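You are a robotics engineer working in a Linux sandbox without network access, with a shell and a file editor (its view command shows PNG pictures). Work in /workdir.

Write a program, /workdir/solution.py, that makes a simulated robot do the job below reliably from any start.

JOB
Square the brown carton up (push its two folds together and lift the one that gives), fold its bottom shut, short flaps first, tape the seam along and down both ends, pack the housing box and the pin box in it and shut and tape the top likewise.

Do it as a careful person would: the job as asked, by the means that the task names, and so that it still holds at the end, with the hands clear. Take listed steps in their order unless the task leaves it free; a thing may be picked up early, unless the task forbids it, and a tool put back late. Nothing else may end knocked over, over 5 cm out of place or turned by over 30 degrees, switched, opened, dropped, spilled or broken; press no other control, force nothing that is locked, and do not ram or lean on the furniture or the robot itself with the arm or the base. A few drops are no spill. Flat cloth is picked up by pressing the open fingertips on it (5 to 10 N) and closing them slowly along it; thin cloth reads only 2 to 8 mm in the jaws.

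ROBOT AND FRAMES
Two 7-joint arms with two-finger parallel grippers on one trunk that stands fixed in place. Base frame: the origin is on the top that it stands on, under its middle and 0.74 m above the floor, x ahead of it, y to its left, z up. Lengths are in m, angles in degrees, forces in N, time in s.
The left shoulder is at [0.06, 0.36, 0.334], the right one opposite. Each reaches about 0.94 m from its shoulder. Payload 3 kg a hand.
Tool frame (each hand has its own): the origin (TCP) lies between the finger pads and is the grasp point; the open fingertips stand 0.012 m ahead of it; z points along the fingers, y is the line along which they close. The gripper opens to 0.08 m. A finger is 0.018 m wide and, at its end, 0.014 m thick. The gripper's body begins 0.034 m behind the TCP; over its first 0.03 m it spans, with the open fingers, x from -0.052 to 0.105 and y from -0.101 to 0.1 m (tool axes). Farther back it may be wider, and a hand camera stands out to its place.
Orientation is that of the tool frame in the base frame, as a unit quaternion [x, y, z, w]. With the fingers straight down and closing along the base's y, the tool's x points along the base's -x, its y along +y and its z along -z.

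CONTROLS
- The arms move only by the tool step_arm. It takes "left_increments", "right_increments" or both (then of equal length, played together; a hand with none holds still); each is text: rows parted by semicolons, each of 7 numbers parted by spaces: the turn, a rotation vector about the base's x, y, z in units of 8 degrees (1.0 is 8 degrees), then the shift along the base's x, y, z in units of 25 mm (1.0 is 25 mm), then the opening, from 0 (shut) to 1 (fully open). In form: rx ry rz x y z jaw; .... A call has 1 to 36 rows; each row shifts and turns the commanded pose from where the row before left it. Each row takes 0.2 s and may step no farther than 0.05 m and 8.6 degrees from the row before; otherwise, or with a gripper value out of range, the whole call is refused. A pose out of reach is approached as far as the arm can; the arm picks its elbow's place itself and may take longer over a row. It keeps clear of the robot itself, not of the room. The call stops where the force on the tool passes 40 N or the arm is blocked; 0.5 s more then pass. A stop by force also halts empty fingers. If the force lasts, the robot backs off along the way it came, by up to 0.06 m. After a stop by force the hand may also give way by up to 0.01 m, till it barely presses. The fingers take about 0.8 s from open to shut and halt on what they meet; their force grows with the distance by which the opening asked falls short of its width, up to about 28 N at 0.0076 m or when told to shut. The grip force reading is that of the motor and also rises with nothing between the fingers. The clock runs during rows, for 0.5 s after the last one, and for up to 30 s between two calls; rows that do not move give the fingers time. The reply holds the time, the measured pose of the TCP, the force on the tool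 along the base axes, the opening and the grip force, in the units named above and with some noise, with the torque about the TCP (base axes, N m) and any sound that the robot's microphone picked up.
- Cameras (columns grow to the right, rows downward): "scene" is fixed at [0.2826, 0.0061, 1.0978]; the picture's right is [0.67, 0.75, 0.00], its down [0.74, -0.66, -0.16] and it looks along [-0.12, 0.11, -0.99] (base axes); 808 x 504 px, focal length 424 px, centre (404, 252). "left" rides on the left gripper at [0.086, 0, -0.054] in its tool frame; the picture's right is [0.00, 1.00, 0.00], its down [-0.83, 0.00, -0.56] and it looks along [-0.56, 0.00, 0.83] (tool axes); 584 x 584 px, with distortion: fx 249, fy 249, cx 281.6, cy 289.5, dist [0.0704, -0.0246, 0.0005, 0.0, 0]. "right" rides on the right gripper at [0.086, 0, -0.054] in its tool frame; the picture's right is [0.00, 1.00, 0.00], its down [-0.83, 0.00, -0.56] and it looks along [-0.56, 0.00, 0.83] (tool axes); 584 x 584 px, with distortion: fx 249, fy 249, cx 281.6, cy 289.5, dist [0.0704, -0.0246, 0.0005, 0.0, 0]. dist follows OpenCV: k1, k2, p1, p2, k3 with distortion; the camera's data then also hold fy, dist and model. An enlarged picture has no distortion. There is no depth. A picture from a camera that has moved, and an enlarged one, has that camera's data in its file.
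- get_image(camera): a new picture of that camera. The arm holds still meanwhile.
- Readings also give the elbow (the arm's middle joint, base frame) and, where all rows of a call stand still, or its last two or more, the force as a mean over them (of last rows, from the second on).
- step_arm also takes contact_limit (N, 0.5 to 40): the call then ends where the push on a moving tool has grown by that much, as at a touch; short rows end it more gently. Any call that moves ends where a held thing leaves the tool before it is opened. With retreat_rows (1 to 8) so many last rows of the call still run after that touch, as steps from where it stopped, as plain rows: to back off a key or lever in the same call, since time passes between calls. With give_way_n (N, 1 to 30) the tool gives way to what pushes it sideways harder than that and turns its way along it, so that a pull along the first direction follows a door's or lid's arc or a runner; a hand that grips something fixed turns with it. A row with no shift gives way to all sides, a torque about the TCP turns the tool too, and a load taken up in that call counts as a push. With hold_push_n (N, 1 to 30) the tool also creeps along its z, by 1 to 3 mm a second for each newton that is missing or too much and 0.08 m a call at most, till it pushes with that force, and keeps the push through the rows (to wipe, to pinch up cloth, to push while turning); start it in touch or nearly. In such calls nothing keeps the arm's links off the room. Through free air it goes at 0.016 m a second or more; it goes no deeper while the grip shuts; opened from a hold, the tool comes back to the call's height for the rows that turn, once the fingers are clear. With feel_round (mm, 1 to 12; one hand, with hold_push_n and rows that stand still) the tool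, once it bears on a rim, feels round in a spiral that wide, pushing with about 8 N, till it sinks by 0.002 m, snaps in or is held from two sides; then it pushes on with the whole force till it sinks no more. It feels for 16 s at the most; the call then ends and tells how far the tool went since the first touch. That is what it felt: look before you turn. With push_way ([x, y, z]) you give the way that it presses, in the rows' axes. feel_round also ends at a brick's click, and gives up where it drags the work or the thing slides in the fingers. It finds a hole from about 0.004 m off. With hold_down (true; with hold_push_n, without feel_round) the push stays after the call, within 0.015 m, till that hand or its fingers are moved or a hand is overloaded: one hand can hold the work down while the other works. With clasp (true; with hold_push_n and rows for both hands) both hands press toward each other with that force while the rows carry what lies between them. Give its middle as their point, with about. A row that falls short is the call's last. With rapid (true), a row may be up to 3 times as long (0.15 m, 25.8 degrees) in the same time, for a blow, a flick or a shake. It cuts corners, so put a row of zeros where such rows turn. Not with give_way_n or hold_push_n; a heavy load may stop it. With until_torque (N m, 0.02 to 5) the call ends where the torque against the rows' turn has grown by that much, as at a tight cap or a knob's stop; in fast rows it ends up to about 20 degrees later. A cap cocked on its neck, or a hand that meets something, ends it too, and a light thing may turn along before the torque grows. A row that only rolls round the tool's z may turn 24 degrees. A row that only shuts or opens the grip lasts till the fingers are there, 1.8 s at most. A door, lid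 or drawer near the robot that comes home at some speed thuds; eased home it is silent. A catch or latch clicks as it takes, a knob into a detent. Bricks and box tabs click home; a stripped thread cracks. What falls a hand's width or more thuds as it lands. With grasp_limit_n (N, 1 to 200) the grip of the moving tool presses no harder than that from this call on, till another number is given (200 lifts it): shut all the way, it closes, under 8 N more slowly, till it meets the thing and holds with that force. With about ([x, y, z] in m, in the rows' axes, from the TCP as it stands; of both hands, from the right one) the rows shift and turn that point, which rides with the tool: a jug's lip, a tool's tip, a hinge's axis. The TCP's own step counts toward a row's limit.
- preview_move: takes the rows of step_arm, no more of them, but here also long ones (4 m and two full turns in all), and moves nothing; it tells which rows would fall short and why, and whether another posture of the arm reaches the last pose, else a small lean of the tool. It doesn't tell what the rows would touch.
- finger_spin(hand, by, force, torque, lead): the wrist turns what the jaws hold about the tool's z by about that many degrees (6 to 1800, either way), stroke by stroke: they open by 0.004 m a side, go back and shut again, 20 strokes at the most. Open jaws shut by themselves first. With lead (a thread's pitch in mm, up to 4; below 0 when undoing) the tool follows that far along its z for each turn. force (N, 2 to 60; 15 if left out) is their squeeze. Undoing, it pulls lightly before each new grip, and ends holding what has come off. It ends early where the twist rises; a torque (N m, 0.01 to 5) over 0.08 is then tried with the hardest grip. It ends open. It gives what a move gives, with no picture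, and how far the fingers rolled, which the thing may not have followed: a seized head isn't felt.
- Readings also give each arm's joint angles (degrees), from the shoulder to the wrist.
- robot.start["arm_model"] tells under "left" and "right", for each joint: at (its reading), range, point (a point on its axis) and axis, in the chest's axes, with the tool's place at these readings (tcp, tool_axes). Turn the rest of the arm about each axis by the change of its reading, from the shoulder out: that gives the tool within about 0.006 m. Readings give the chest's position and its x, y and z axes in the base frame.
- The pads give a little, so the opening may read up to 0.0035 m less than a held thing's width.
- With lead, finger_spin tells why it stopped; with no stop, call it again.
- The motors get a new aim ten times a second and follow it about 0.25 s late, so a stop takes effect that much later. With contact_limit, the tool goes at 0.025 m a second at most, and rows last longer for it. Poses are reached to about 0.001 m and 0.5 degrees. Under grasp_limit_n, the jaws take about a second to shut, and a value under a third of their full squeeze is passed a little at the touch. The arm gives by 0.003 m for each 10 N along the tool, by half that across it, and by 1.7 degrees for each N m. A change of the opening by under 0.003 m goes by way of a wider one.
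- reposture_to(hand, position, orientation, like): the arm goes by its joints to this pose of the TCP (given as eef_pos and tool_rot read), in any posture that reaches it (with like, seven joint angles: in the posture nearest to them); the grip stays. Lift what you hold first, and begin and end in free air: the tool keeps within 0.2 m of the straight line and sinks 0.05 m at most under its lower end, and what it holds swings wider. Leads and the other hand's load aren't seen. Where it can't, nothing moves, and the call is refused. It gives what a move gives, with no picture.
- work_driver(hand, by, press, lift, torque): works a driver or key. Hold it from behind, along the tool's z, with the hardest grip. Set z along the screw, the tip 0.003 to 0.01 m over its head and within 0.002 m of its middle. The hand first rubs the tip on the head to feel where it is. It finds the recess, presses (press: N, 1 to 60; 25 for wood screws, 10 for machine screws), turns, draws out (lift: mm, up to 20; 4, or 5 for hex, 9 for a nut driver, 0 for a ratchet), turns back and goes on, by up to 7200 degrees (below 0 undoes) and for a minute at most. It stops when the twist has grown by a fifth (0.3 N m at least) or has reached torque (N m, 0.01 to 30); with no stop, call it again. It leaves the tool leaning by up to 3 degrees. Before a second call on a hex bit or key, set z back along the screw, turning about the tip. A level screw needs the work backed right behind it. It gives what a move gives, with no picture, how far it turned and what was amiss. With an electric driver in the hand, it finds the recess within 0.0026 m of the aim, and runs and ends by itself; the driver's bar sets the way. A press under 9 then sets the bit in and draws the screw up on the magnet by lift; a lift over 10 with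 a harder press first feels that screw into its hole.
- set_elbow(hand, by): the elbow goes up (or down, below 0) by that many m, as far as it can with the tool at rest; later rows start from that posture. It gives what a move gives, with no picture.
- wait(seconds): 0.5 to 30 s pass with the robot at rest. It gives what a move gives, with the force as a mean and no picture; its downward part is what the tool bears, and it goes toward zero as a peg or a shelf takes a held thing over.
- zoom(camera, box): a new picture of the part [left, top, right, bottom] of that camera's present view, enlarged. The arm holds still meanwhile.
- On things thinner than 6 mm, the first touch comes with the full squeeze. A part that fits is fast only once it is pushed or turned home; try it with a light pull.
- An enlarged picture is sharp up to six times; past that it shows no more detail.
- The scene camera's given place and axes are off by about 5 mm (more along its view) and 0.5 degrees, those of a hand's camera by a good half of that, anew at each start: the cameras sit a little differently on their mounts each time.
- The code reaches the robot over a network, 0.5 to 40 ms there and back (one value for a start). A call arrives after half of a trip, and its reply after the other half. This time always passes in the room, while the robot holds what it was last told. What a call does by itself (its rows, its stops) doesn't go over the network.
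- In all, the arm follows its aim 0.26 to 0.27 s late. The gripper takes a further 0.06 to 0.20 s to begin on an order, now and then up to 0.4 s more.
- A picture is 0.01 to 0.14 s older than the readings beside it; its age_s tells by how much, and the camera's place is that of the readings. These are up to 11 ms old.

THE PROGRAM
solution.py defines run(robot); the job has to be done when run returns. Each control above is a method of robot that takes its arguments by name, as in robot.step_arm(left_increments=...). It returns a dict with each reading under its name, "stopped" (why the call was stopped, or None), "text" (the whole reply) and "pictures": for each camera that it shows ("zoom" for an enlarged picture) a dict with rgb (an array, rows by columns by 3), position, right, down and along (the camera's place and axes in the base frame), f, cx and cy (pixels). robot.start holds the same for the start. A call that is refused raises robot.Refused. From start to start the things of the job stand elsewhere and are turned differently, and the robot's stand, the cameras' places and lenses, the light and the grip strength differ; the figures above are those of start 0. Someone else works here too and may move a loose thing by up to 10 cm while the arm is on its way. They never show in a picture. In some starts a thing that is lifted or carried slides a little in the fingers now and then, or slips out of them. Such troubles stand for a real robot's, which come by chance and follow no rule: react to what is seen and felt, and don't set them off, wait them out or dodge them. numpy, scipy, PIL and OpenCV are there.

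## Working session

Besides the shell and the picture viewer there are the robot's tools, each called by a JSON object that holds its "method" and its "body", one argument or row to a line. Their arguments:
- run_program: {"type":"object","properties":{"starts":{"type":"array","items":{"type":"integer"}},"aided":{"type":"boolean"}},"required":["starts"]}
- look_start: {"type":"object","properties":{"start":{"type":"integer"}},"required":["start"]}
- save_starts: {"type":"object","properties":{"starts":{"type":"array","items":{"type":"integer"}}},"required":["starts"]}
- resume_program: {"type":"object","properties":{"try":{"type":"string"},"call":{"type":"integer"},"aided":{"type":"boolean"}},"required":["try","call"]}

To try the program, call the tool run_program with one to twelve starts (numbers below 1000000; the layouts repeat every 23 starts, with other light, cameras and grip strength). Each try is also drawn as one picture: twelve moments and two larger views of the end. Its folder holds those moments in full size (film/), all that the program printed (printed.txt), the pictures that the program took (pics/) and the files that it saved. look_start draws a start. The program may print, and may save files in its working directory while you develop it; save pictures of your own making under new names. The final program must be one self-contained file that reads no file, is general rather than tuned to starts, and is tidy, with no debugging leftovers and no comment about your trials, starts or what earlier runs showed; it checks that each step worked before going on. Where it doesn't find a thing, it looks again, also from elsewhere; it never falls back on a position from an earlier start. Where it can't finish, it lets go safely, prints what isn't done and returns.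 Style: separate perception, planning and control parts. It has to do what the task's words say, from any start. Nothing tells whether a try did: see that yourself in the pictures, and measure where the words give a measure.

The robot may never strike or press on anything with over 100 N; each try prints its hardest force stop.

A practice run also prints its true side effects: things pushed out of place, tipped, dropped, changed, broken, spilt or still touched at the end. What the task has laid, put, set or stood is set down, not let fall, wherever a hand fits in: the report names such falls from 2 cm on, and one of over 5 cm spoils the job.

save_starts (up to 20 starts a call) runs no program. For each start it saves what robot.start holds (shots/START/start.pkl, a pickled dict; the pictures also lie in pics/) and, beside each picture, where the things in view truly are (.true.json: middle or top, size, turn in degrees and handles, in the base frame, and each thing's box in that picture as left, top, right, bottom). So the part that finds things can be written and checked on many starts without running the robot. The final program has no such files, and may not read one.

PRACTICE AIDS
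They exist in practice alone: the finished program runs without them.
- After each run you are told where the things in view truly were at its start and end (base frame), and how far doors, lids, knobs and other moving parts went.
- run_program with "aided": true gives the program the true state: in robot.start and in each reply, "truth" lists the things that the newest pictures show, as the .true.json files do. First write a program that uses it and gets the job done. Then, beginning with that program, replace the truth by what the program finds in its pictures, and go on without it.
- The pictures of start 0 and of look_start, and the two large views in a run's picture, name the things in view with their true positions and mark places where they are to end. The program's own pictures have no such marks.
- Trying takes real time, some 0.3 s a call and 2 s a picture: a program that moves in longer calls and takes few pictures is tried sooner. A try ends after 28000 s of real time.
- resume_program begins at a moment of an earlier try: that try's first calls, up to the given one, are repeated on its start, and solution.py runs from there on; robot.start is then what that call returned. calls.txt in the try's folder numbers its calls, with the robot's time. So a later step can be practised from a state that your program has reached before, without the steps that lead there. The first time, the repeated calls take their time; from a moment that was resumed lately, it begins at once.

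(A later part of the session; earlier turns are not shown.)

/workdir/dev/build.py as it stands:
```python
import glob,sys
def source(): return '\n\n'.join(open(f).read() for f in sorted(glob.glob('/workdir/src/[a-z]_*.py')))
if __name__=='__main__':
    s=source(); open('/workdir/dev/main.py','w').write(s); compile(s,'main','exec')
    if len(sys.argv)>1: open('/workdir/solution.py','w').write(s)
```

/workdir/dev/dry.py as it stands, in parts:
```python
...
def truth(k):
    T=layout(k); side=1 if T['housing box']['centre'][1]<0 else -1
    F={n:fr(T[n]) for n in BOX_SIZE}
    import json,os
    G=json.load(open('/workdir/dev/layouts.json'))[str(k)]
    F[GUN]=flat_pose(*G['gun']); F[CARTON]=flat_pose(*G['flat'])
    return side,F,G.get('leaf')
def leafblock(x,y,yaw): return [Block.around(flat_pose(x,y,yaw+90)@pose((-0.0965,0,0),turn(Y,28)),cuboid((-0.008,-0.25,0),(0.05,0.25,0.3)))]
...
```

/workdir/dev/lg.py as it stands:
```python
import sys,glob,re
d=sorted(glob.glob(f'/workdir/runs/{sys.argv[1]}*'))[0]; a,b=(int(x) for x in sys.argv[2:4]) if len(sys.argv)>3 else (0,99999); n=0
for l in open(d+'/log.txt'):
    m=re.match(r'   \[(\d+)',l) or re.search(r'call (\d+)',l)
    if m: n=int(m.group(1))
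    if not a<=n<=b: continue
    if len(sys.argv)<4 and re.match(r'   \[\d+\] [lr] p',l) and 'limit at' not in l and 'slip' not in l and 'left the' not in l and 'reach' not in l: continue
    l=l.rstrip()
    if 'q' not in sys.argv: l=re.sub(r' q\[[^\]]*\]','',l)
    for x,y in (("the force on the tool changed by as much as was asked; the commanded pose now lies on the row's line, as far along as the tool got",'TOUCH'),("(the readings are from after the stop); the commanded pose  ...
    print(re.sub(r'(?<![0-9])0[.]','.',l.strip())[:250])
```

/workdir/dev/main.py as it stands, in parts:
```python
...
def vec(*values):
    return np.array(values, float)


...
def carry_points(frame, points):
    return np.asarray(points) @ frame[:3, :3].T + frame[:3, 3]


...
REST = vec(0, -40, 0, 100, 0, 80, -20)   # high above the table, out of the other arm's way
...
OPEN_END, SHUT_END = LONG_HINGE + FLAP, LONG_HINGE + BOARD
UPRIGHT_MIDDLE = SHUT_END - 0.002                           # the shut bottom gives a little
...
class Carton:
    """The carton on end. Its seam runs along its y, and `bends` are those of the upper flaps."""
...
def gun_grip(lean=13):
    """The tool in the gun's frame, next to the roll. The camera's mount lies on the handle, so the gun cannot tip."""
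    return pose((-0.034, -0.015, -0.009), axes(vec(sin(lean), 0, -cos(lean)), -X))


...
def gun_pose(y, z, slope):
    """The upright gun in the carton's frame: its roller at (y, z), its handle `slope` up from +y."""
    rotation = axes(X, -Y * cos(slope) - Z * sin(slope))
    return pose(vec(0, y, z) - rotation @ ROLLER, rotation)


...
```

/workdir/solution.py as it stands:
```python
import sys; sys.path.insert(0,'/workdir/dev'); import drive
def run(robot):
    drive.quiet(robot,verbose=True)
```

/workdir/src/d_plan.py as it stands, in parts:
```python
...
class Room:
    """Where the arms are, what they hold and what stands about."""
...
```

```bash
cd /workdir; cat src/c_see.py; cat /tmp/scan.py; cat dev/d2.sh; cat dev/drive.py
```

```text
# ======================================================================================
# Perception
# ======================================================================================

# Colour: hue range (degrees, in the plane of log red/green and log blue/green), least tint,
# and whether its patches are convex.
COLOURS = {"brown": (-72, -35, 0.26, False), "red": (-25, 15, 0.33, False), "gun": (-68, 15, 0.22, False),
           "green": (170, 225, 0.2, True), "blue": (90, 135, 0.24, True)}


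def tint_of(rgb):
    """Each pixel's colour as a complex number, with the picture's grey at zero."""
    light = np.log(cv2.GaussianBlur(rgb.astype(np.float32), (0, 0), 0.8) + 6)
    tint = light[..., 0] - light[..., 1] + 1j * (light[..., 2] - light[..., 1])
    pale = tint[(rgb[..., 1] > 50) & (rgb.max(-1) < 245) & (np.abs(tint + 0.07j) < 0.22)]
    if len(pale) < 500:
        return tint
    grey = np.median(pale.real) + 1j * np.percentile(pale.imag, 75)
    return tint - pale[np.argsort(np.abs(pale - grey))[:len(pale) // 3]].mean()


class View:
    """A picture, its camera, and the spheres of the robot that may hide things in it."""

    def __init__(self, picture, blockers, correction=np.eye(4)):
        self.rgb = np.asarray(picture["rgb"])
        self.tint = tint_of(self.rgb)
        self.frame = pose(picture["position"], np.column_stack([picture[k] for k in ("right", "down", "along")])) @ correction
        self.focal = vec(picture["f"], picture.get("fy", picture["f"]))
        self.centre = vec(picture["cx"], picture["cy"])
        self.lens = picture.get("dist", (0, 0, 0, 0, 0))
        self.blockers = blockers
        self._masks, self._distances = {}, {}

    def _plane(self, points):
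        local = (points - self.frame[:3, 3]) @ self.frame[:3, :3]
        return local[..., :2] / np.maximum(local[..., 2:], 1e-3)

    def pixels(self, points):
        plane = self._plane(points)
        r2 = np.minimum((plane ** 2).sum(-1, keepdims=True), 3.0)
        k1, k2, p1, p2, k3 = self.lens
        skew = vec(p2, p1)
        plane = plane * (1 + r2 * (k1 + r2 * (k2 + r2 * k3)) + 2 * (plane @ skew)[..., None]) + r2 * skew
        return self.centre + self.focal * plane

    def read(self, image, points):
        """An image's values where the points appear."""
        columns, rows = np.moveaxis(self.pixels(points), -1, 0)
        return map_coordinates(image, [rows, columns], order=1, mode="nearest")

    def framed(self, points):
        pixels = self.pixels(points)
        return np.all((pixels > 4) & (pixels < vec(*self.rgb.shape[1::-1]) - 5), -1)

    def shows(self, points):
        """Which of the points lie in the picture with no part of the robot before them."""
        rays, centres = points - self.frame[:3, 3], self.blockers[:, :3] - self.frame[:3, 3]
        nearest = np.clip(rays @ centres.T / (rays ** 2).sum(1)[:, None], 0, 1)
        misses = np.linalg.norm(rays[:, None] * nearest[..., None] - centres, axis=-1) > self.blockers[:, 3]
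        return self.framed(points) & misses.all(1)

    def mask(self, colour):
        if colour not in self._masks:
            low, high, least, convex = COLOURS[colour]
            hue = (np.degrees(np.angle(self.tint)) - low) % 360
            raw = ((hue < high - low) & (np.abs(self.tint) > least)).astype(np.uint8)
            raw = cv2.morphologyEx(raw, cv2.MORPH_CLOSE, np.ones((5, 5), np.uint8))
            filled = np.zeros_like(raw)
            for contour in cv2.findContours(raw, cv2.RETR_EXTERNAL, cv2.CHAIN_APPROX_SIMPLE)[0]:
                if cv2.contourArea(contour) > 20:
                    cv2.fillPoly(filled, [cv2.convexHull(contour) if convex else contour], 1)
            self._masks[colour] = filled
        return self._masks[colour]

    def edge_distance(self, colour, points):
        """How many pixels the points lie outside the colour's patches (negative inside)."""
        if colour not in self._distances:
            mask = self.mask(colour)
            inside, outside = (cv2.distanceTransform(m, cv2.DIST_L2, cv2.DIST_MASK_PRECISE) for m in (mask, 1 - mask))
            signed = np.clip(np.where(mask > 0, 0.5 - inside, outside - 0.5), -500, 500)
            self._distances[colour] = cv2.GaussianBlur(signed, (0, 0), 1.0)
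        return self.read(self._distances[colour], points)

    def outline(self, solids):
        """Points on the solids' common outline, as weights of their corners."""
        flat = [(self._plane(solid) * self.focal).astype(np.float32) for solid in solids]
        rings = [cv2.convexHull(points, returnPoints=False)[:, 0] for points in flat]
        firsts = np.cumsum([0] + [len(solid) for solid in solids])
        weights = []
        for solid, points, ring, first in zip(solids, flat, rings, firsts):
            others = [p[r] for p, r in zip(flat, rings) if p is not points]
            for a, b in zip(ring, np.roll(ring, -1)):
                edge = points[b] - points[a]
                outward = vec(edge[1], -edge[0]) / (np.linalg.norm(edge) + 1e-9)
                count = int(min(np.linalg.norm(edge) / 5, 50) + 0.5)
                for part in (np.arange(count) + 0.5) / max(count, 1):
                    probe = self._plane(solid[a] * (1 - part) + solid[b] * part) * self.focal + 2.5 * outward
                    if all(cv2.pointPolygonTest(other, tuple(probe), False) < 0 for other in others):
                        weights.append(np.zeros(firsts[-1]))
                        weights[-1][[first + a, first + b]] = 1 - part, part
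        return np.reshape(weights, (-1, firsts[-1]))

    def patches(self, colour, height, least_area):
        """The colour's patches, taken to lie at a height: corners (x, y) of each, largest first."""
        cell = 0.004
        grid = np.stack([*np.mgrid[-0.3:0.8:cell, -0.95:0.95:cell]], -1)
        points = np.dstack([grid, np.full(grid.shape[:2], height)])
        top_view = (self.read(self.mask(colour), points) * self.framed(points)).astype(np.uint8)
        contours = cv2.findContours(top_view, cv2.RETR_EXTERNAL, cv2.CHAIN_APPROX_SIMPLE)[0]
        large = [c for c in contours if cv2.contourArea(c) * cell ** 2 > least_area]
        return [grid[c[:, 0, 1], c[:, 0, 0]].astype(np.float32) for c in sorted(large, key=cv2.contourArea)[::-1]]


@dataclass
class Match:
    values: np.ndarray
    agreement: float                     # share of the visible outline that lies on the colour's edge
    visible: float                       # share of the outline that is in view
    stray: float = 1.0                   # share of the visible outline that lies far from that edge
    size: np.ndarray = None              # of a box, as it lies

    def good(self, agreement=0.7, visible=0.6):
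        return self.agreement >= agreement and self.visible >= visible


def fit(views, colour, shape_of, guess, spread, reach=20):
    """Lays a shape's outline on the edge of a colour, by robust Gauss-Newton steps.

    shape_of(values, view) gives the solids, and `spread` tells how far each value may be
    from its guess. Edges farther than about `reach` pixels don't draw the outline.
    """
    guess, spread = np.array(guess, float), np.array(spread, float)
    values = guess.copy()
    for scale in np.r_[np.geomspace(reach, 1.2, 12), 1.2, 1.2]:
        chosen, total = [], 0
        for view in views:
            solids = shape_of(values, view)
            weights = view.outline(solids)
            chosen.append(weights[view.shows(weights @ np.vstack(solids))])
            total += len(weights)

        def misses(trial):
            return np.concatenate([view.edge_distance(colour, weights @ np.vstack(shape_of(trial, view)))
                                   for view, weights in zip(views, chosen)])

        now = misses(values)
        if len(now) < 12:
            return Match(values, 0.0, 0.0)
        slopes = np.column_stack([(misses(values + 0.01 * step) - now) / 0.01 for step in np.diag(spread)])
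        now = now - np.clip(np.median(now), 0, 2)        # blur makes a colour's patch a little small
        trust = 1 / (scale * 1.5 * (1 + (now / scale / 1.5) ** 2)) ** 2
        values = values - spread * np.linalg.solve(slopes.T @ (slopes * trust[:, None]) + np.eye(len(guess)),
                                                   slopes.T @ (trust * now) + (values - guess) / spread)
    return Match(values, np.mean(np.abs(now) < 2.5), len(now) / total, np.mean(np.abs(now) > 8))


def rectangle_of(patch):
    """Middle (x, y) of a patch and the direction of its long side."""
    (x, y), (a, b), angle = cv2.minAreaRect(patch)
    return vec(x, y, angle if a > b else angle + 90)


def placed(frame, solids):
    return [carry_points(frame, solid) for solid in solids]


def fit_on_table(view, colour, solids, guesses, height=0.0):
    """The best match (x, y, yaw) of a rigid shape, tried from each guess."""
    def shape_of(values, _):
        return placed(moved(flat_pose(*values), Z * height), solids)
    matches = [fit([view], colour, shape_of, guess, (0.04, 0.04, 20)) for guess in guesses]
    return max(matches, key=lambda m: m.agreement * min(m.visible, 0.5), default=Match(np.zeros(3), 0.0, 0.0))


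def find_box(view, colour, size, floor=0.0):
    patches = view.patches(colour, floor + size[2], 0.3 * size[0] * size[1])[:3]
    return replace(fit_on_table(view, colour, box_shape(size), [rectangle_of(patch) for patch in patches], floor), size=size)


def find_gun(view):
    """Takes each red patch for the roll's hub and swings the handle round it."""
    along_handle = np.linspace(HANDLE.mean(0) - X * 0.06, HANDLE.mean(0) + X * 0.06, 12)
    guesses = []
    for patch in view.patches("red", 2 * GUN_HALF_THICKNESS, 0.0015)[:4]:
        hub = rectangle_of(patch)[:2]
        trials = [vec(*(hub - (turn(Z, yaw) @ ROLL)[:2]), yaw) for yaw in range(0, 360, 4)]
        hits = [view.read(view.mask("red"), carry_points(flat_pose(*t), along_handle) + Z * 0.04).mean() for t in trials]
        if max(hits) > 0.3:
            guesses.append(trials[np.argmax(hits)])
    return fit_on_table(view, "gun", gun_shape(), guesses, GUN_HALF_THICKNESS)


def find_flat_carton(view):
    """The flat carton's middle, and the yaw at which its length runs along y."""
    guesses = []
    for patch in view.patches("brown", 2 * BOARD, 0.04)[:2]:
        x, y, yaw = rectangle_of(patch)
        guesses += [(x, y + shift, wrap(yaw, 90)) for shift in (0, -0.05, 0.05)]
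    return fit_on_table(view, "brown", placed(pose(-Y * WIDTH / 2), tube_shape(2, LEFT)), guesses)


def giving_side(view, frame):
    """The side of the fold that gives: the slits in the flat carton's upper layer lie off it."""
    def darkest(side):
        band = np.array([[(x, -side * (LENGTH - WIDTH) / 2 + dy, 3 * BOARD) for dy in np.arange(-0.014, 0.015, 0.001)]
                         for x in np.r_[0.065:0.125:0.01, -0.125:-0.065:0.01]])
        band = carry_points(frame, band)
        shades = view.read(view.rgb[..., 0], band[view.shows(band[:, 14])]).astype(float)
        return np.median(shades.min(1) / (np.median(shades, 1) + 1)) if len(shades) else 1.0
    return min((LEFT, RIGHT), key=darkest)


def find_leaflet(views):
    """Sweeps a leaning sheet through the views till its small brown drawings coincide.

    Returns the sheet's frame and the span along it in which it may stand, or None.
    """
    def drawings(view):
        _, labels, stats, _ = cv2.connectedComponentsWithStats(view.mask("brown"))
        return (stats[:, cv2.CC_STAT_AREA] < 3000)[labels].astype(np.uint8)

    def shared(frame):
        points = carry_points(frame, sheet)
        return sheet[np.all([view.read(mask, points) * view.framed(points) for view, mask in zip(views, masks)], 0), 1]

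    masks = [drawings(view) for view in views]
    sheet = np.array([(0, y, z) for y in np.arange(-0.5, 0.5, 0.008) for z in np.arange(0.03, 0.26, 0.012)])
    frames = [flat_pose(x, 0, yaw) @ pose(rotation=turn(Y, LEAFLET_LEAN))
              for x in np.arange(0.3, 0.6, 0.006) for yaw in range(-24, 25, 2)]
    frame = max(frames, key=lambda f: len(shared(f)))
    found = shared(frame)
    if len(found) < 60:
        return None
    first, last = np.percentile(found, (3, 97))
    return frame, last + 0.02 - LEAFLET_WIDTH, first - 0.02 + LEAFLET_WIDTH


def brown_shifts(view, place):
    """Shifts that lead from a place to itself and to the middle of each large brown patch at its height."""
    return [np.zeros(2)] + [rectangle_of(patch)[:2] - place[:2] for patch in view.patches("brown", place[2], 0.02)[:2]]


def first_good(matches):
    """The first of the matches that leaves no doubt, or else the best one."""
    seen = []
    for match in matches:
        if match.good(0.85):
            return match
        seen.append(match)
    return max(seen, key=lambda match: match.agreement * min(match.visible, 0.6))


def fit_tube(view, frame, side, opening):
    """The carton on its long wall, near a frame: values x, y, yaw and how far it is open."""
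    def shape_of(values, _):
        return placed(flat_pose(*values[:3]), tube_shape(values[3], side))
    middle = carry_points(frame, tube_shape(opening, side)[0].mean(0))
    return first_good(fit([view], "brown", shape_of, (*frame[:2, 3] + shift, yaw_of(frame), guess), (0.04, 0.04, 15, 10), 40)
                      for shift in brown_shifts(view, middle) for guess in dict.fromkeys((opening, 2, 20, 50, 90)))


def fit_carton(view, guess, doubts=()):
    """The standing carton near a guess, and how well it matches. `doubts` are flaps that may be bent otherwise."""
    def carton_of(values):
        return Carton(*values[:3], guess.middle, values[3], dict(zip(guess.bends, values[4:])))

    def match_with(shift, bends):
        return fit([view], "brown", lambda values, _: carton_of(values).shape(),
                   [*vec(guess.x, guess.y) + shift, guess.yaw, guess.shear, *bends.values()],
                   [0.04, 0.04, 15, 3 if max(bends.values()) > 80 else 10, *(6 if 10 < b < 80 else 1 for b in bends.values())], 40)

    states = [guess.bends] + [{**guess.bends, flap: bend} for flap in doubts
                              for bend in ((0, 22, SPRUNG) if flap in LONG_FLAPS else (0, SPRUNG)) if abs(bend - guess.bends[flap]) > 12]
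    if doubts == LONG_FLAPS:
        states += [{**guess.bends, **dict.fromkeys(doubts, bend)} for bend in (SPRUNG, 90)]
    match = first_good(max((match_with(shift, bends) for bends in states), key=lambda m: m.agreement - 2 * m.stray)
                       for shift in brown_shifts(view, vec(guess.x, guess.y, guess.top)))
    return carton_of(match.values), match


def camera_correction(view, seen, true):
    """The shift and tilt of a camera, in its own frame, which share the move of a place from `seen` to `true`."""
    seen, true = carry_points(np.linalg.inv(view.frame), [seen, true])
    half = (true - seen) / 2
    return pose(half, turn(np.cross(seen, half) / (seen @ seen), np.degrees(1)))


def tape_share(view, carton, places, across):
    """The share of places on the carton whose colour differs from the bare board on both sides."""
    points = carry_points(carton.frame, [[vec(*place) + X * x for x in (-across, 0, across)] for place in places])
    points = points[view.shows(points.reshape(-1, 3)).reshape(-1, 3).all(1)]
    if len(points) < len(places) / 2:
        return 0.0
    tint = view.read(cv2.blur(view.tint.real, (5, 5)), points) + 1j * view.read(cv2.blur(view.tint.imag, (5, 5)), points)
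    return np.mean(np.abs(tint[:, ::2] - tint[:, 1:2]).min(1) > 0.065)


def seam_taped(view, carton):
    return tape_share(view, carton, [(0, y, carton.top) for y in np.linspace(-0.105, 0.105, 15)], 0.05) > 0.9


def end_taped(view, carton, end):
    places = [(0, end * (LENGTH / 2 + BOARD), carton.top - depth) for depth in np.linspace(0.018, 0.045, 10)]
    return tape_share(view, carton, places, 0.05) > 0.75
import sys; sys.path.insert(0,'/workdir/dev')
from dry import *
for k in map(int,sys.argv[1].split(',')):
    side,F,lf=truth(k); room=Room({1:REST,-1:REST})
    if lf: room.blocks['leaflet']=leafblock(*lf)
    for middle in (OPEN_END,UPRIGHT_MIDDLE):
        print(k,middle)
        for x in (0.18,0.19,0.2):
          for y in (0.024,0.04,0.056):
            row=[]
            for b in (-2,0,2):
                p=PT(room,side,Carton(x,y*side,side-2+b,middle),gun_grip())
                row.append(f'{p.gun.score:5.2f}/{p.holder.score:5.2f}/{p.backstop.score:5.2f}' if p else '      none       ')
            print(x,y,*row,sep='  ',flush=True)
cd /workdir; python3 dev/build.py; cd dev; export OMP_NUM_THREADS=1 OPENBLAS_NUM_THREADS=1
(python3 dry.py $1 $3 > /tmp/a.txt 2>&1 & python3 dry.py $2 $3 > /tmp/b.txt 2>&1; wait); cat /tmp/a.txt /tmp/b.txt
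"""dev harness: logs, pickles the job at each stage, resumes."""
import sys,pickle,json,time,os,traceback,glob
sys.path.insert(0,'/workdir/dev')
import numpy as np, main
from main import *
np.set_printoptions(precision=4,suppress=True,linewidth=200)
class Proxy:
    def __init__(s,robot,n0=0,verbose=False):
        s._r=robot; s.n=n0; s.start=robot.start; s.Refused=robot.Refused; s.truth=robot.start.get('truth'); s.verbose=verbose; s.t=robot.start['time_s']; s.pic=0
    def __getattr__(s,name):
        f=getattr(s._r,name)
        def call(**kw):
            try: r=f(**kw)
            except s.Refused as e:
                print(f'   [{s.n}] REFUSED {name} {str(e)[:60]}',*(refusal(kw) if name=='reposture_to' else ())); raise
            s.n+=1; s.t=r.get('time_s',s.t)
            if name in('get_image','zoom'):
                s.pic+=1
                if 'truth' in r: s.truth=r['truth']
                if kw.get('camera')=='scene': print(f'   [{s.n}|pic{s.pic}] scene',truth('carton'))
            extra=[l[:260] for l in r.get('text','').split('\n') if name in('step_arm','reposture_to','wait') and l and not l.startswith(('time_s','left_','right_','chest')) and 'so far' not in l and 'joints allow' not in l]
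            if name=='step_arm' and (s.verbose or [e for e in extra if 'as much as' not in e]):
                hs=[h for h in('left','right') if h+'_increments' in kw or np.linalg.norm(r.get(h+'_contact_force',0))>8]
                print(f'   [{s.n}]',*[f"{h[0]} p{np.round(r[h+'_eef_pos'],4).tolist()} F{r[h+'_contact_force']} o{r[h+'_opening']}{' g%.0f'%r[h+'_grasp_force'] if r[h+'_grasp_force']>15 else ''} q{np.round(r[h+'_joint angles']).astype(int).tolist()}" for h in hs],{k:v for k,v in kw.items() if 'incr' not in k and k!='push_way'} or '',*extra)
            elif name=='reposture_to' and (hs:=[h for h in('left','right') if np.linalg.norm(r.get(h+'_contact_force',0))>8]): print(f'   [{s.n}]',*[f"{h[0]} p{np.round(r[h+'_eef_pos'],4).tolist()} F{r[h+'_contact_force']} rp" for h in hs],*extra)
            elif extra and name!='step_arm': print(f'   [{s.n}] {name}',*extra)
            if PEEK[0] and name=='step_arm' and JOB[0].holds_gun() and abs(JOB[0].rig.tool(JOB[0].side)[1,3])<0.4: peek(s,r)
            return r
        return call
PEEK=[False]
def peek(s,r):
    job=JOB[0]; job.rig._note(r); T={}
    for c in('scene',ARM_NAME[-job.side]):
        q=s._r.get_image(camera=c); s.n+=1; T.update({t['name']:t for t in q['truth']})
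    G=job.rig.tool(job.side)@np.linalg.inv(gun_grip())
    pickle.dump((G,T,job.carton),open(f'peek_{s.n:04d}.pkl','wb'))
P=None; QUIET=[False]; JOB=[None]
def refusal(kw):
    import sc
    job=JOB[0]; arm=1 if kw['hand']=='left' else -1; a=job.room.joints[arm]; b=np.array(kw['like']); o=Option(0,None,np.linspace(a,b,10))
    return kw['hand'],a.round().astype(int).tolist(),b.round().astype(int).tolist(),sc.parts(job.room,arm,o),sc.who(job.room,arm,o)
def short(n): return n.replace('brown carton','C').replace(' bottom flap','B').replace(' top flap','T').replace(' wall','W').replace('left','l').replace('right','r').replace('front','f').replace('back','k').replace(' ','')
def truth(*keys):
    if keys==('carton',):
        T={short(t['name']):t for t in P.truth or [] if 'carton' in t['name']}
        W=[np.array(T[k]['centre']) for k in('ClW','CrW','CfW','CkW') if k in T]
        return ' '.join(f"{k[1:]}:"+(f"{t['now']:.0f}" if 'now' in t else f"{t.get('centre',t.get('top'))},{t.get('yaw')}") for k,t in sorted(T.items()))
    return ' '.join(f"{short(t['name'])}:"+(f"{t['now']:.0f}" if 'now' in t else f"{t.get('centre',t.get('top'))},{t.get('yaw')}"+(f",t{t['tilt']}" if t.get('tilt') else '')) for t in sorted(P.truth or [],key=lambda t:t['name']) if any(k in t['name'] for k in keys))
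def spy(name,keys):
    f=getattr(main,name)
    def g(*a,**k):
        r=f(*a,**k); m=r[-1] if isinstance(r,tuple) else r
        if name in('fit_tube','fit_carton'):
            v=a[0]; pickle.dump((name,(v.rgb,v.frame,v.focal,v.centre,v.lens,v.blockers),a[1:],P.truth),open(f'fit_{P.n:04d}.pkl','wb'))
        if QUIET[0]: return r
        if name=='find_box': keys[:]=[{'blue':'housing','green':'pin box'}[a[1]]]
        print(f'   [{P.n}|pic{P.pic}] {name}',(f'{m.values.round(3).tolist()} a{m.agreement:.2f} v{m.visible:.2f}' if isinstance(m,Match) else f'{m.x:.4f} {m.y:.4f} {m.yaw:.2f}' if isinstance(m,Carton) else m),'|',truth(*keys)); return r
    setattr(main,name,g)
def spies():
    for n,k in (('find_box',['box']),('find_gun',['gun']),('find_flat_carton',['carton']),('fit_tube',['carton']),('fit_carton',['carton'])): spy(n,k)
    for n in('seam_taped','end_taped'): spy(n,[])
    rk=main.ranked
    def ranked(room,arm,found):
        r=rk(room,arm,found)
        if not r or r[0].score<0.5: print(f'   [{P.n}] plan {ARM_NAME[arm]}',f'{r[0].score:.2f} {r[0].path[0].round().astype(int).tolist()}' if r else f'NONE best {max([o.score for o in found],default=-9):.2f}')
        return r
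    main.ranked=ranked
def run(robot,resume=None,until=None,verbose=False,extra=None,once=True):
    global P
    spies()
    if resume:
        k,n,job=pickle.load(open(f'/workdir/runs/{resume[0]}/state_{resume[1]}.pkl','rb')); P=Proxy(robot,n,verbose); job.rig.robot=P; patch(job)
    else: k=0; P=Proxy(robot,0,verbose); job=Job(P)
    steps=job.steps(); JOB[0]=job
    try:
        for i in range(k,len(steps)+1):
            job.rig.robot=None; pickle.dump((i,P.n,job),open(f'state_{i}.pkl','wb')); job.rig.robot=P
            if i==len(steps) or i==until: print(f'== reached {i} call {P.n} t {P.t:.0f}'); break
            print(f'== {i} {steps[i][0]} call {P.n} t {P.t:.0f}'); QUIET[0]=i==0
            if once: steps[i][1]()
            elif not job.attempt(*steps[i]): print('GAVE UP'); break
        if extra: extra(job,P)
    except Exception:
        print('FAILED',''.join(traceback.format_exc().splitlines(True)[-9:]))
def patch(job):
    job.rig.sounds=[]; job.rig.__dict__.setdefault('corrections',{})
def job_at(robot,tr,stage,n=0,verbose=False):
    global P
    spies()
    k,_,job=pickle.load(open(f'/workdir/runs/{tr}/state_{stage}.pkl','rb')); P=Proxy(robot,n,verbose); job.rig.robot=P; patch(job); job.rig._note(robot.start); JOB[0]=job
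    return job
def quiet(robot,**k):
    out=sys.stdout; t=time.time()
    with open('log.txt','w',buffering=1) as f:
        sys.stdout=f
        try: run(robot,**{'once':False,**k})
        finally: sys.stdout=out
    L=open('log.txt').read().split('\n'); print(*[l[:170] for l in L if l.startswith(('While','GAVE','FAILED','== reached','main.','Not done')) or 'Error' in l][-12:],f'real {time.time()-t:.0f}s',sep='\n')
```

```bash
cd /workdir; python3 dev/build.py; export OMP_NUM_THREADS=1 OPENBLAS_NUM_THREADS=1; cat > /tmp/scan.py <<'EOF'
import sys,time; sys.path.insert(0,'/workdir/dev')
from dry import *
for k in map(int,sys.argv[1].split(',')):
    side,F,lf=truth(k); room=Room({1:REST,-1:REST})
    if lf: room.blocks['leaflet']=leafblock(*lf)
    for middle in (OPEN_END,UPRIGHT_MIDDLE):
        print(k,middle, 'side',side)
        for x,y in ((0.2,0.05),(0.19,0.05),(0.19,0.035),(0.18,0.035),(0.18,0.024),(0.172,0.024)):
            row=[]; t=time.time()
            for b in (-3,-1.5,0,1.5,3,4.5):
                p=PT(room,side,Carton(x,y*side,side-2+b,middle),gun_grip())
                row.append(f'{p.score:5.2f}' if p else ' none')
            print(x,y,*row,f'{(time.time()-t)/6:.1f}s',sep='  ',flush=True)
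EOF
(python3 /tmp/scan.py 1,13,11 > /tmp/a.txt 2>&1 & python3 /tmp/scan.py 4,15,10 > /tmp/b.txt 2>&1; wait); cat /tmp/a.txt /tmp/b.txt
```

```text
1 0.1365 side 1
0.2  0.05  -1.30  -0.52  -0.35   0.65   0.68   0.58  2.7s
0.19  0.05  -0.18  -0.21   0.19   0.63   0.48   0.27  2.7s
0.19  0.035  -0.60  -0.41  -0.14   0.50   0.61   0.42  2.6s
0.18  0.035   0.27   0.04   0.51   0.49   0.34   0.13  2.3s
0.18  0.024   0.07  -0.41   0.29   0.53   0.47   0.26  2.2s
0.172  0.024   0.21   0.17   0.30   0.34   0.24   0.04  2.0s
1 0.052500000000000005 side 1
0.2  0.05   0.03   0.36   0.95   0.71   0.47   0.23  2.6s
0.19  0.05   0.84   0.85   0.62   0.38   0.15   none  2.4s
0.19  0.035   0.76   0.75   0.73   0.47   0.19   none  2.3s
0.18  0.035   0.44   0.59   0.41   0.13   none   none  1.7s
0.18  0.024   0.33   0.38   0.43   0.15   none   none  1.6s
0.172  0.024   0.19   0.16   0.16   none   none   none  1.2s
13 0.1365 side -1
0.2  0.05   0.59   0.61   0.68   0.58   0.42   0.52  2.9s
0.19  0.05   0.53   0.55   0.58   0.65   0.58   0.58  2.8s
0.19  0.035   0.51   0.48   0.60   0.60   0.44   0.22  2.7s
0.18  0.035   0.40   0.39   0.52   0.63   0.58   0.49  2.4s
0.18  0.024   0.37   0.40   0.55   0.51   0.55   0.47  2.3s
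0.172  0.024   0.28   0.41   0.41   0.54   0.47   0.33  2.2s
13 0.052500000000000005 side -1
0.2  0.05   0.33   0.24   none   none   none   none  1.0s
0.19  0.05   0.03   0.24   0.31   0.09   none   none  1.6s
0.19  0.035   0.19   0.39   0.33   0.11   none   none  1.6s
0.18  0.035   none   0.11   0.31   0.40   0.18   none  1.5s
0.18  0.024   0.08   0.26   0.46   0.42   0.20   none  1.7s
0.172  0.024   none   0.05   0.24   0.36   0.21   0.01  1.7s
11 0.1365 side -1
0.2  0.05   0.59   0.61   0.68   0.58   0.42  -0.08  2.4s
0.19  0.05   0.53   0.55   0.58   0.65   0.58   0.58  2.3s
0.19  0.035   0.51   0.48   0.60   0.60   0.44   0.22  2.3s
0.18  0.035   0.40   0.39   0.52   0.63   0.58   0.49  2.2s
0.18  0.024   0.37   0.40   0.55   0.51   0.55   0.47  2.2s
0.172  0.024   0.28   0.41   0.41   0.54   0.47   0.33  2.1s
11 0.052500000000000005 side -1
0.2  0.05   none   0.12   0.44   0.46   0.40   0.55  1.9s
0.19  0.05   none   0.24   0.46   0.67   0.59   0.38  1.9s
0.19  0.035   0.19   0.39   0.52   0.42   0.39   0.29  2.2s
0.18  0.035   none   0.11   0.31   0.51   0.35   0.17  1.8s
0.18  0.024   0.08   0.26   0.46   0.50   0.31   0.19  2.1s
0.172  0.024   none   0.05   0.24   0.36   0.21   0.01  1.8s
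4 0.1365 side -1
0.2  0.05   0.59   0.61   0.68   0.58   0.42  -0.08  2.8s
0.19  0.05   0.53   0.55   0.58   0.65   0.58   0.58  2.7s
0.19  0.035   0.51   0.48   0.60   0.60   0.44   0.22  2.6s
0.18  0.035   0.40   0.39   0.52   0.63   0.58   0.49  2.3s
0.18  0.024   0.37   0.40   0.55   0.51   0.55   0.47  2.3s
0.172  0.024   0.28   0.41   0.41   0.54   0.47   0.33  2.1s
4 0.052500000000000005 side -1
0.2  0.05   0.33   0.38   0.47   0.46   0.58   0.53  2.7s
0.19  0.05   0.03   0.24   0.46   0.67   0.59   0.39  2.8s
0.19  0.035   0.19   0.39   0.52   0.42   0.39   0.29  2.6s
0.18  0.035   none   0.11   0.31   0.51   0.35   0.17  1.9s
0.18  0.024   0.08   0.26   0.46   0.50   0.31   0.19  2.2s
0.172  0.024   none   0.05   0.24   0.36   0.21   0.01  2.1s
15 0.1365 side -1
0.2  0.05   0.59   0.61   0.68   0.58   0.42  -0.08  2.9s
0.19  0.05   0.53   0.55   0.58   0.65   0.58   0.58  2.7s
0.19  0.035   0.51   0.48   0.60   0.60   0.44   0.22  2.4s
0.18  0.035   0.40   0.39   0.52   0.63   0.58   0.49  2.1s
0.18  0.024   0.37   0.40   0.55   0.51   0.55   0.47  2.3s
0.172  0.024   0.28   0.41   0.41   0.54   0.47   0.33  2.2s
15 0.052500000000000005 side -1
0.2  0.05   none   0.02   0.15   0.30   0.44   0.55  1.9s
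0.19  0.05   0.02   0.19   0.32   0.49   0.59   0.38  2.1s
0.19  0.035   0.14   0.29   0.42   0.41   0.38   0.29  2.2s
0.18  0.035   none   0.11   0.31   0.51   0.35   0.17  1.7s
0.18  0.024   0.08   0.26   0.46   0.50   0.31   0.19  2.1s
0.172  0.024   none   0.05   0.24   0.36   0.21   0.01  1.8s
10 0.1365 side -1
0.2  0.05   0.59   0.61   0.68   0.58   0.42  -0.08  2.4s
0.19  0.05   0.53   0.55   0.58   0.65   0.58   0.58  2.4s
0.19  0.035   0.51   0.48   0.60   0.60   0.44   0.22  2.3s
0.18  0.035   0.40   0.39   0.52   0.63   0.58   0.49  2.1s
0.18  0.024   0.37   0.40   0.55   0.51   0.55   0.47  2.2s
0.172  0.024   0.28   0.41   0.41   0.54   0.47   0.33  2.1s
10 0.052500000000000005 side -1
0.2  0.05   0.33   0.38   0.47   0.46   0.58   0.53  2.4s
0.19  0.05   0.03   0.24   0.46   0.67   0.59   0.39  2.3s
0.19  0.035   0.19   0.39   0.52   0.42   0.39   0.29  2.4s
0.18  0.035   none   0.11   0.31   0.51   0.35   0.17  1.8s
0.18  0.024   0.08   0.26   0.46   0.50   0.31   0.19  2.2s
0.172  0.024   none   0.05   0.24   0.36   0.21   0.01  1.8s
```

```bash
cd /workdir; cat > /tmp/tq.py <<'EOF'
import sys; sys.path.insert(0,'/workdir/dev')
from main import *
g=gun_grip()
for s in (47,54,62,66,90,110,136,141,133,125):
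    G=gun_pose(0,0,s); T=G@g; p=T[:3,3]; com=carry_points(G,vec(0.028,0,0))
    tg=np.cross(com-p,-4*Z)[0]
    r=-p
    print(s,'grav %.2f'%tg,'per N top %.3f'%np.cross(r,Z)[0],'near %.3f'%np.cross(r,Y)[0],'far %.3f'%np.cross(r,-Y)[0])
EOF
python3 /tmp/tq.py; python3 dev/lg.py 089_start82 300 360 | cut -c1-260
```

```text
47 grav 0.13 per N top -0.145 near 0.105 far -0.105
54 grav 0.10 per N top -0.131 near 0.122 far -0.122
62 grav 0.06 per N top -0.112 near 0.139 far -0.139
66 grav 0.05 per N top -0.102 near 0.146 far -0.146
90 grav -0.06 per N top -0.034 near 0.175 far -0.175
110 grav -0.14 per N top 0.028 near 0.177 far -0.177
136 grav -0.22 per N top 0.103 near 0.146 far -0.146
141 grav -0.23 per N top 0.115 near 0.137 far -0.137
133 grav -0.21 per N top 0.095 near 0.152 far -0.152
125 grav -0.19 per N top 0.073 near 0.163 far -0.163
[300] l p[.1826,-.0615,.2033] F[-.3,4.0,9.6] rp
[301] l p[.1826,-.0615,.2033] F[.5,2.5,9.3] rp
[302] l p[.1826,-.0616,.2033] F[.1,4.0,10.2] rp
[303] l p[.1826,-.0616,.2033] F[-.5,2.2,10.8] rp
[304] l p[.1826,-.0616,.2033] F[.7,2.6,10.0] o.0414 r p[.1922,-.4964,.1034] F[.2,-1.0,.1] o.0
[305] l p[.1825,-.0616,.2033] F[.6,2.0,10.2] o.0414 r p[.1923,-.4964,.0851] F[-.8,-.6,.5] o.0 {lim: 10}
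[306] l p[.1824,-.0616,.2033] F[.4,.2,9.2] o.0414 r p[.1919,-.4963,.0734] F[.6,.6,-.5] o.0 {lim: 2.5} stopped in row 8 (right hand): TOUCH
[307] l p[.1824,-.0616,.2033] F[.5,1.1,11.2] o.0417 r p[.1919,-.4963,.0733] F[-.9,-1.0,6.7] o.0 {push: 8}
[308] l p[.1823,-.0616,.2033] F[.4,.7,10.2] o.0417 r p[.2067,-.5204,.0734] F[-2.6,3.0,9.3] o.0 {push: 8}
[309] l p[.1823,-.0616,.2033] F[.5,1.4,12.7] o.0417 r p[.2072,-.5218,.1001] F[.8,.5,.4] o.0
[310] l p[.1823,-.0616,.2032] F[.7,1.3,11.6] rp
[311] l p[.1823,-.0617,.2033] F[.4,.6,9.0] rp
[312] l p[.1822,-.0617,.2033] F[.1,.8,12.1] rp
[313] l p[.1822,-.0617,.2032] F[.5,2.7,12.2] rp
[314|pic29] find_gun [.17,-.541,14.556] a.92 v1.00 |
[314] plan right .35 [-97,11,1,162,-133,-17,23]
[315] l p[.1822,-.0617,.2033] F[.4,.0,9.3] rp
[316] l p[.1821,-.0617,.2033] F[-.4,.7,10.2] rp
[317] l p[.1821,-.0617,.2033] F[.1,1.7,13.1] rp
[318] l p[.1821,-.0617,.2033] F[.0,-1.1,8.7] o.0416 r p[.1418,-.5636,.0716] F[.1,-.1,.6] o.0599
[319] l p[.1821,-.0617,.2033] F[-.3,1.9,11.6] o.0416 r p[.1406,-.5659,.0248] F[.2,.5,-.1] o.0599 {lim: 6}
[320] l p[.1821,-.0617,.2032] F[.8,1.6,13.2] o.0416 r p[.1398,-.5651,.0194] F[.0,-.1,.9] o.0599 {lim: 3} stopped in row 8 (right hand): TOUCH
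[321] l p[.1821,-.0617,.2033] F[-.4,.8,9.7] o.0416 r p[.1399,-.5659,.0194] F[-4.0,-.8,3.6] o.022 g20
[322|pic30] handle_end .7747945205479452 |
[323] l p[.1819,-.0619,.203] F[.6,1.5,12.4] o.0416 r p[.1409,-.5632,.0731] F[.6,-.3,-4.9] o.022 g20
[324] l p[.1819,-.062,.203] F[.2,.8,9.2] rp
[325] l p[.1825,-.0617,.2031] F[-.6,.6,10.5] rp
[326] l p[.1824,-.0617,.2031] F[-.3,.6,10.7] rp
[327] l p[.1824,-.0617,.2031] F[.9,1.3,12.4] rp
[328] l p[.1824,-.0618,.2031] F[.9,.2,9.1] rp
[329] l p[.1823,-.0618,.2031] F[-.1,-.6,10.0] o.0416 r p[.2028,.2496,.2489] F[-.1,-.6,-3.7] o.022 g20
[330|pic31] handle_end .7713698630136986 |
[331] l p[.1823,-.062,.203] F[-.2,.3,11.7] o.0416 r p[.2029,.2416,.2487] F[-.1,-.4,-5.0] o.0221 g20 {lim: 3} heard: rip stopped in row 7 (right hand): TOUCH
[332] l p[.1823,-.0625,.203] F[-1.6,-2.5,10.4] o.0416 r p[.2015,.2364,.2495] F[.9,5.7,-3.6] o.0223 g20 {push: 7.5}
[333] l p[.1822,-.0625,.203] F[.3,-1.6,12.3] o.0416 r p[.2005,.2171,.3129] F[.6,3.8,-4.0] o.0235 g20 {push: 7.5} heard: rip,rip
[334] l p[.1821,-.0625,.203] F[-.4,-2.5,11.1] o.0416 r p[.1969,.1836,.3483] F[.2,1.3,-3.6] o.0222 g20  heard: rip
[335] l p[.1821,-.0625,.2029] F[.7,-1.9,11.0] o.0416 r p[.1966,.1841,.338] F[-.5,.8,2.4] o.0224 g20 {push: 9} heard: rip
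[336] l p[.1821,-.0625,.2029] F[-.1,-2.5,11.6] o.0416 r p[.1944,.147,.3368] F[.3,1.8,2.7] o.0238 g20 {push: 9} heard: rip
[337] l p[.1811,-.0588,.2924] F[-.8,.9,.8] o.0417
[347] r p[.1939,.147,.3333] F[-1.4,-1.0,2.2] o.0243 g20 {push: 9} heard: rip
[348] r p[.1834,.0289,.3466] F[-.8,1.1,5.6] o.0299 g20 {push: 9} heard: rip,rip,rip,rip
[349] r p[.1732,-.0954,.3467] F[.2,.7,8.1] o.0282 g20 {push: 9} heard: rip,rip,rip,rip,snap,rip,snap
[350] r p[.1619,-.2162,.3] F[1.0,.7,-2.9] o.0259 g20 {push: 9} heard: rip,snap,rip,snap,rip,snap
[351] r p[.1579,-.2551,.2666] F[-.1,-.2,-3.9] o.0259 g20 {push: 9}
While trying to tape the bottom: the tape does not come off the roll as it should.
[352] l p[.4114,.3602,.7907] F[.0,.0,-.6] o.06
[353] r p[.158,-.2551,.2666] F[.1,.3,-2.2] o.06
[354] r p[.1583,-.254,.3202] F[.8,.1,.9] o.0594
[360|pic32] find_gun [.0,.0,.0] a.00 v.00 |
```

```bash
cd /workdir; python3 dev/lg.py 089_start63 69 135 | cut -c1-230 | grep -v ' rp$'; grep -n "While\|==" runs/089_start63/log.txt | cut -c1-200
```

```text
[69] l p[.2617,-.3668,.1092] F[.5,.9,.5] o.0658
== 2 square the carton up call 69 t 139
[75|pic12] find_flat_carton [.115,.201,-.068] a1.00 v.51 |
[79|pic13] scene
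[79|pic13] find_flat_carton [.102,.21,-.102] a1.00 v.64 |
[82] r p[.1517,.1602,.0937] F[.1,.5,-.3] o.08
[83] r p[.1522,.1591,.0357] F[.6,-1.1,-1.3] o.08 {lim: 10}
[84] r p[.1519,.1597,.0258] F[.1,-.1,.7] o.08 {lim: 2.5} stopped in row 7 (right hand): TOUCH
[85] r p[.1521,.1609,.0256] F[.0,-2.7,5.2] o.08 {push: 6}
[86] r p[.2564,-.0184,.0254] F[.1,1.8,4.5] o.08 {push: 6}
[87] r p[.2569,-.0196,.0938] F[.5,-.2,.0] o.08
[89|pic14] find_flat_carton [.217,.023,.482] a1.00 v.72 |
[100] l p[.256,.1442,.0942] F[.6,.8,1.0] o.0 g25 r p[.2585,-.1564,.0937] F[-.3,.0,.3] o.0 g24
[101] l p[.2551,.1427,.036] F[-.8,-.1,-.1] o.0 g24 r p[.2585,-.1557,.0367] F[.6,.7,-.4] o.0 g25 {lim: 10}
[102] l p[.256,.1443,.0229] F[1.5,-.8,2.2] o.0 g25 {lim: 5} stopped in row 9 (left hand): TOUCH
[103] r p[.2583,-.1557,.0211] F[-.4,.8,3.0] o.0 g25 {lim: 5} stopped in row 11 (right hand): TOUCH
[104] l p[.2446,.1503,.0926] F[.8,-.4,.1] o.0 g25 r p[.2455,-.1493,.0879] F[.6,.1,-.1] o.0 g25
[111|pic15] find_flat_carton [.205,.03,.125] a1.00 v.74 |
[117] l p[.2385,.2601,.0669] F[-.1,-.5,.3] o.0 g26 r p[.225,-.1991,.0641] F[.3,-.5,.2] o.06
[118] l p[.2376,.261,.0173] F[-.2,-.6,.5] o.0 g25 r p[.225,-.1986,.014] F[-.3,-.6,.9] o.06 {lim: 8}
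[119] l p[.2401,.2454,.0178] F[1.6,8.7,3.2] o.0 g25 r p[.2248,-.1851,.0133] F[-.3,-7.1,2.4] o.0598
[120] l p[.2404,.2454,.0182] F[2.4,17.0,4.7] o.0 g25 r p[.2238,-.1841,.0127] F[-1.2,-17.9,3.3] o.06
[121] l p[.2403,.2451,.0177] F[3.4,21.9,5.9] o.0 g24 r p[.224,-.1842,.0134] F[-1.9,-19.4,3.0] o.06
[122] l p[.2402,.2445,.0239] F[2.4,22.2,.5] o.0 g24 r p[.2234,-.1846,.0126] F[-2.1,-23.0,1.6] o.06
[123] l p[.2396,.243,.0386] F[1.7,22.1,1.3] o.0 g25 r p[.2233,-.1847,.0125] F[-1.7,-20.0,3.7] o.06
[124] l p[.2424,.2362,.0686] F[2.0,19.7,4.2] o.0 g24 r p[.2238,-.1845,.0126] F[-2.0,-17.2,.1] o.06
[125] l p[.2454,.2259,.0955] F[1.3,9.7,3.5] o.0 g25 r p[.2254,-.1846,.0127] F[-2.0,-10.3,-.8] o.06
[126] l p[.2473,.2247,.1085] F[1.7,7.5,2.7] o.0 g24 r p[.2247,-.1782,.0128] F[-1.0,-7.4,-2.0] o.0598
[127] l p[.25,.2217,.1201] F[.4,8.5,4.5] o.0 g25 r p[.2243,-.1727,.0126] F[-1.3,-8.2,-1.8] o.0598
[128] l p[.2517,.2162,.1304] F[1.1,5.1,2.1] o.0 g25 r p[.2249,-.1697,.0125] F[-1.1,-6.3,-.1] o.0598
[129] l p[.2534,.2088,.1401] F[.7,3.7,2.1] o.0 g24 r p[.2251,-.1675,.0132] F[.4,-3.9,-1.6] o.0598
[130] l p[.2553,.2023,.1485] F[1.0,5.6,1.3] o.0 g25 r p[.2258,-.1658,.0151] F[-.9,-7.7,1.1] o.0599
[131] l p[.258,.1958,.1573] F[.8,8.2,2.0] o.0 g25 r p[.2267,-.1608,.0221] F[.6,-10.0,2.9] o.0599
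[132] l p[.2602,.1883,.1647] F[1.4,9.5,3.6] o.0 g24 r p[.2267,-.1577,.0268] F[.0,-10.2,5.7] o.0599
[133] l p[.2617,.1807,.1706] F[.3,9.5,4.3] o.0 g25 r p[.2263,-.1568,.0306] F[-1.3,-11.4,1.7] o.0599
[134] l p[.2649,.1634,.1795] F[1.7,11.6,12.4] o.0 g24 r p[.2254,-.1549,.0406] F[-.6,-15.5,-.7] o.0599
[135] l p[.2661,.1252,.1831] F[-.3,9.8,17.2] o.0 g25 r p[.2253,-.1717,.0465] F[-1.4,-14.7,-1.5] o.0599
1:== 0 look the table over call 0 t 0
7:== 1 set the boxes aside call 34 t 61
35:== 2 square the carton up call 69 t 139
79:While trying to square the carton up: the carton does not stay square.
128:== 3 stand it bottom up call 237 t 499
138:== 4 fold the bottom's short flaps call 263 t 551
179:== 5 fold the bottom's long flaps call 318 t 666
195:== 6 tape the bottom call 347 t 729
281:== 7 turn the carton upright call 484 t 1027
306:== 8 pack the boxes call 538 t 1131
319:While trying to pack the boxes: a finger met something beside the housing box.
330:While trying to pack the boxes: a finger met something beside the housing box.
341:While trying to pack the boxes: a finger met something beside the housing box.
352:While trying to pack the boxes: a finger met something beside the housing box.
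363:While trying to pack the boxes: a finger met something beside the housing box.
374:While trying to pack the boxes: a finger met something beside the housing box.
385:While trying to pack the boxes: a finger met something beside the housing box.
396:While trying to pack the boxes: a finger met something beside the housing box.
```

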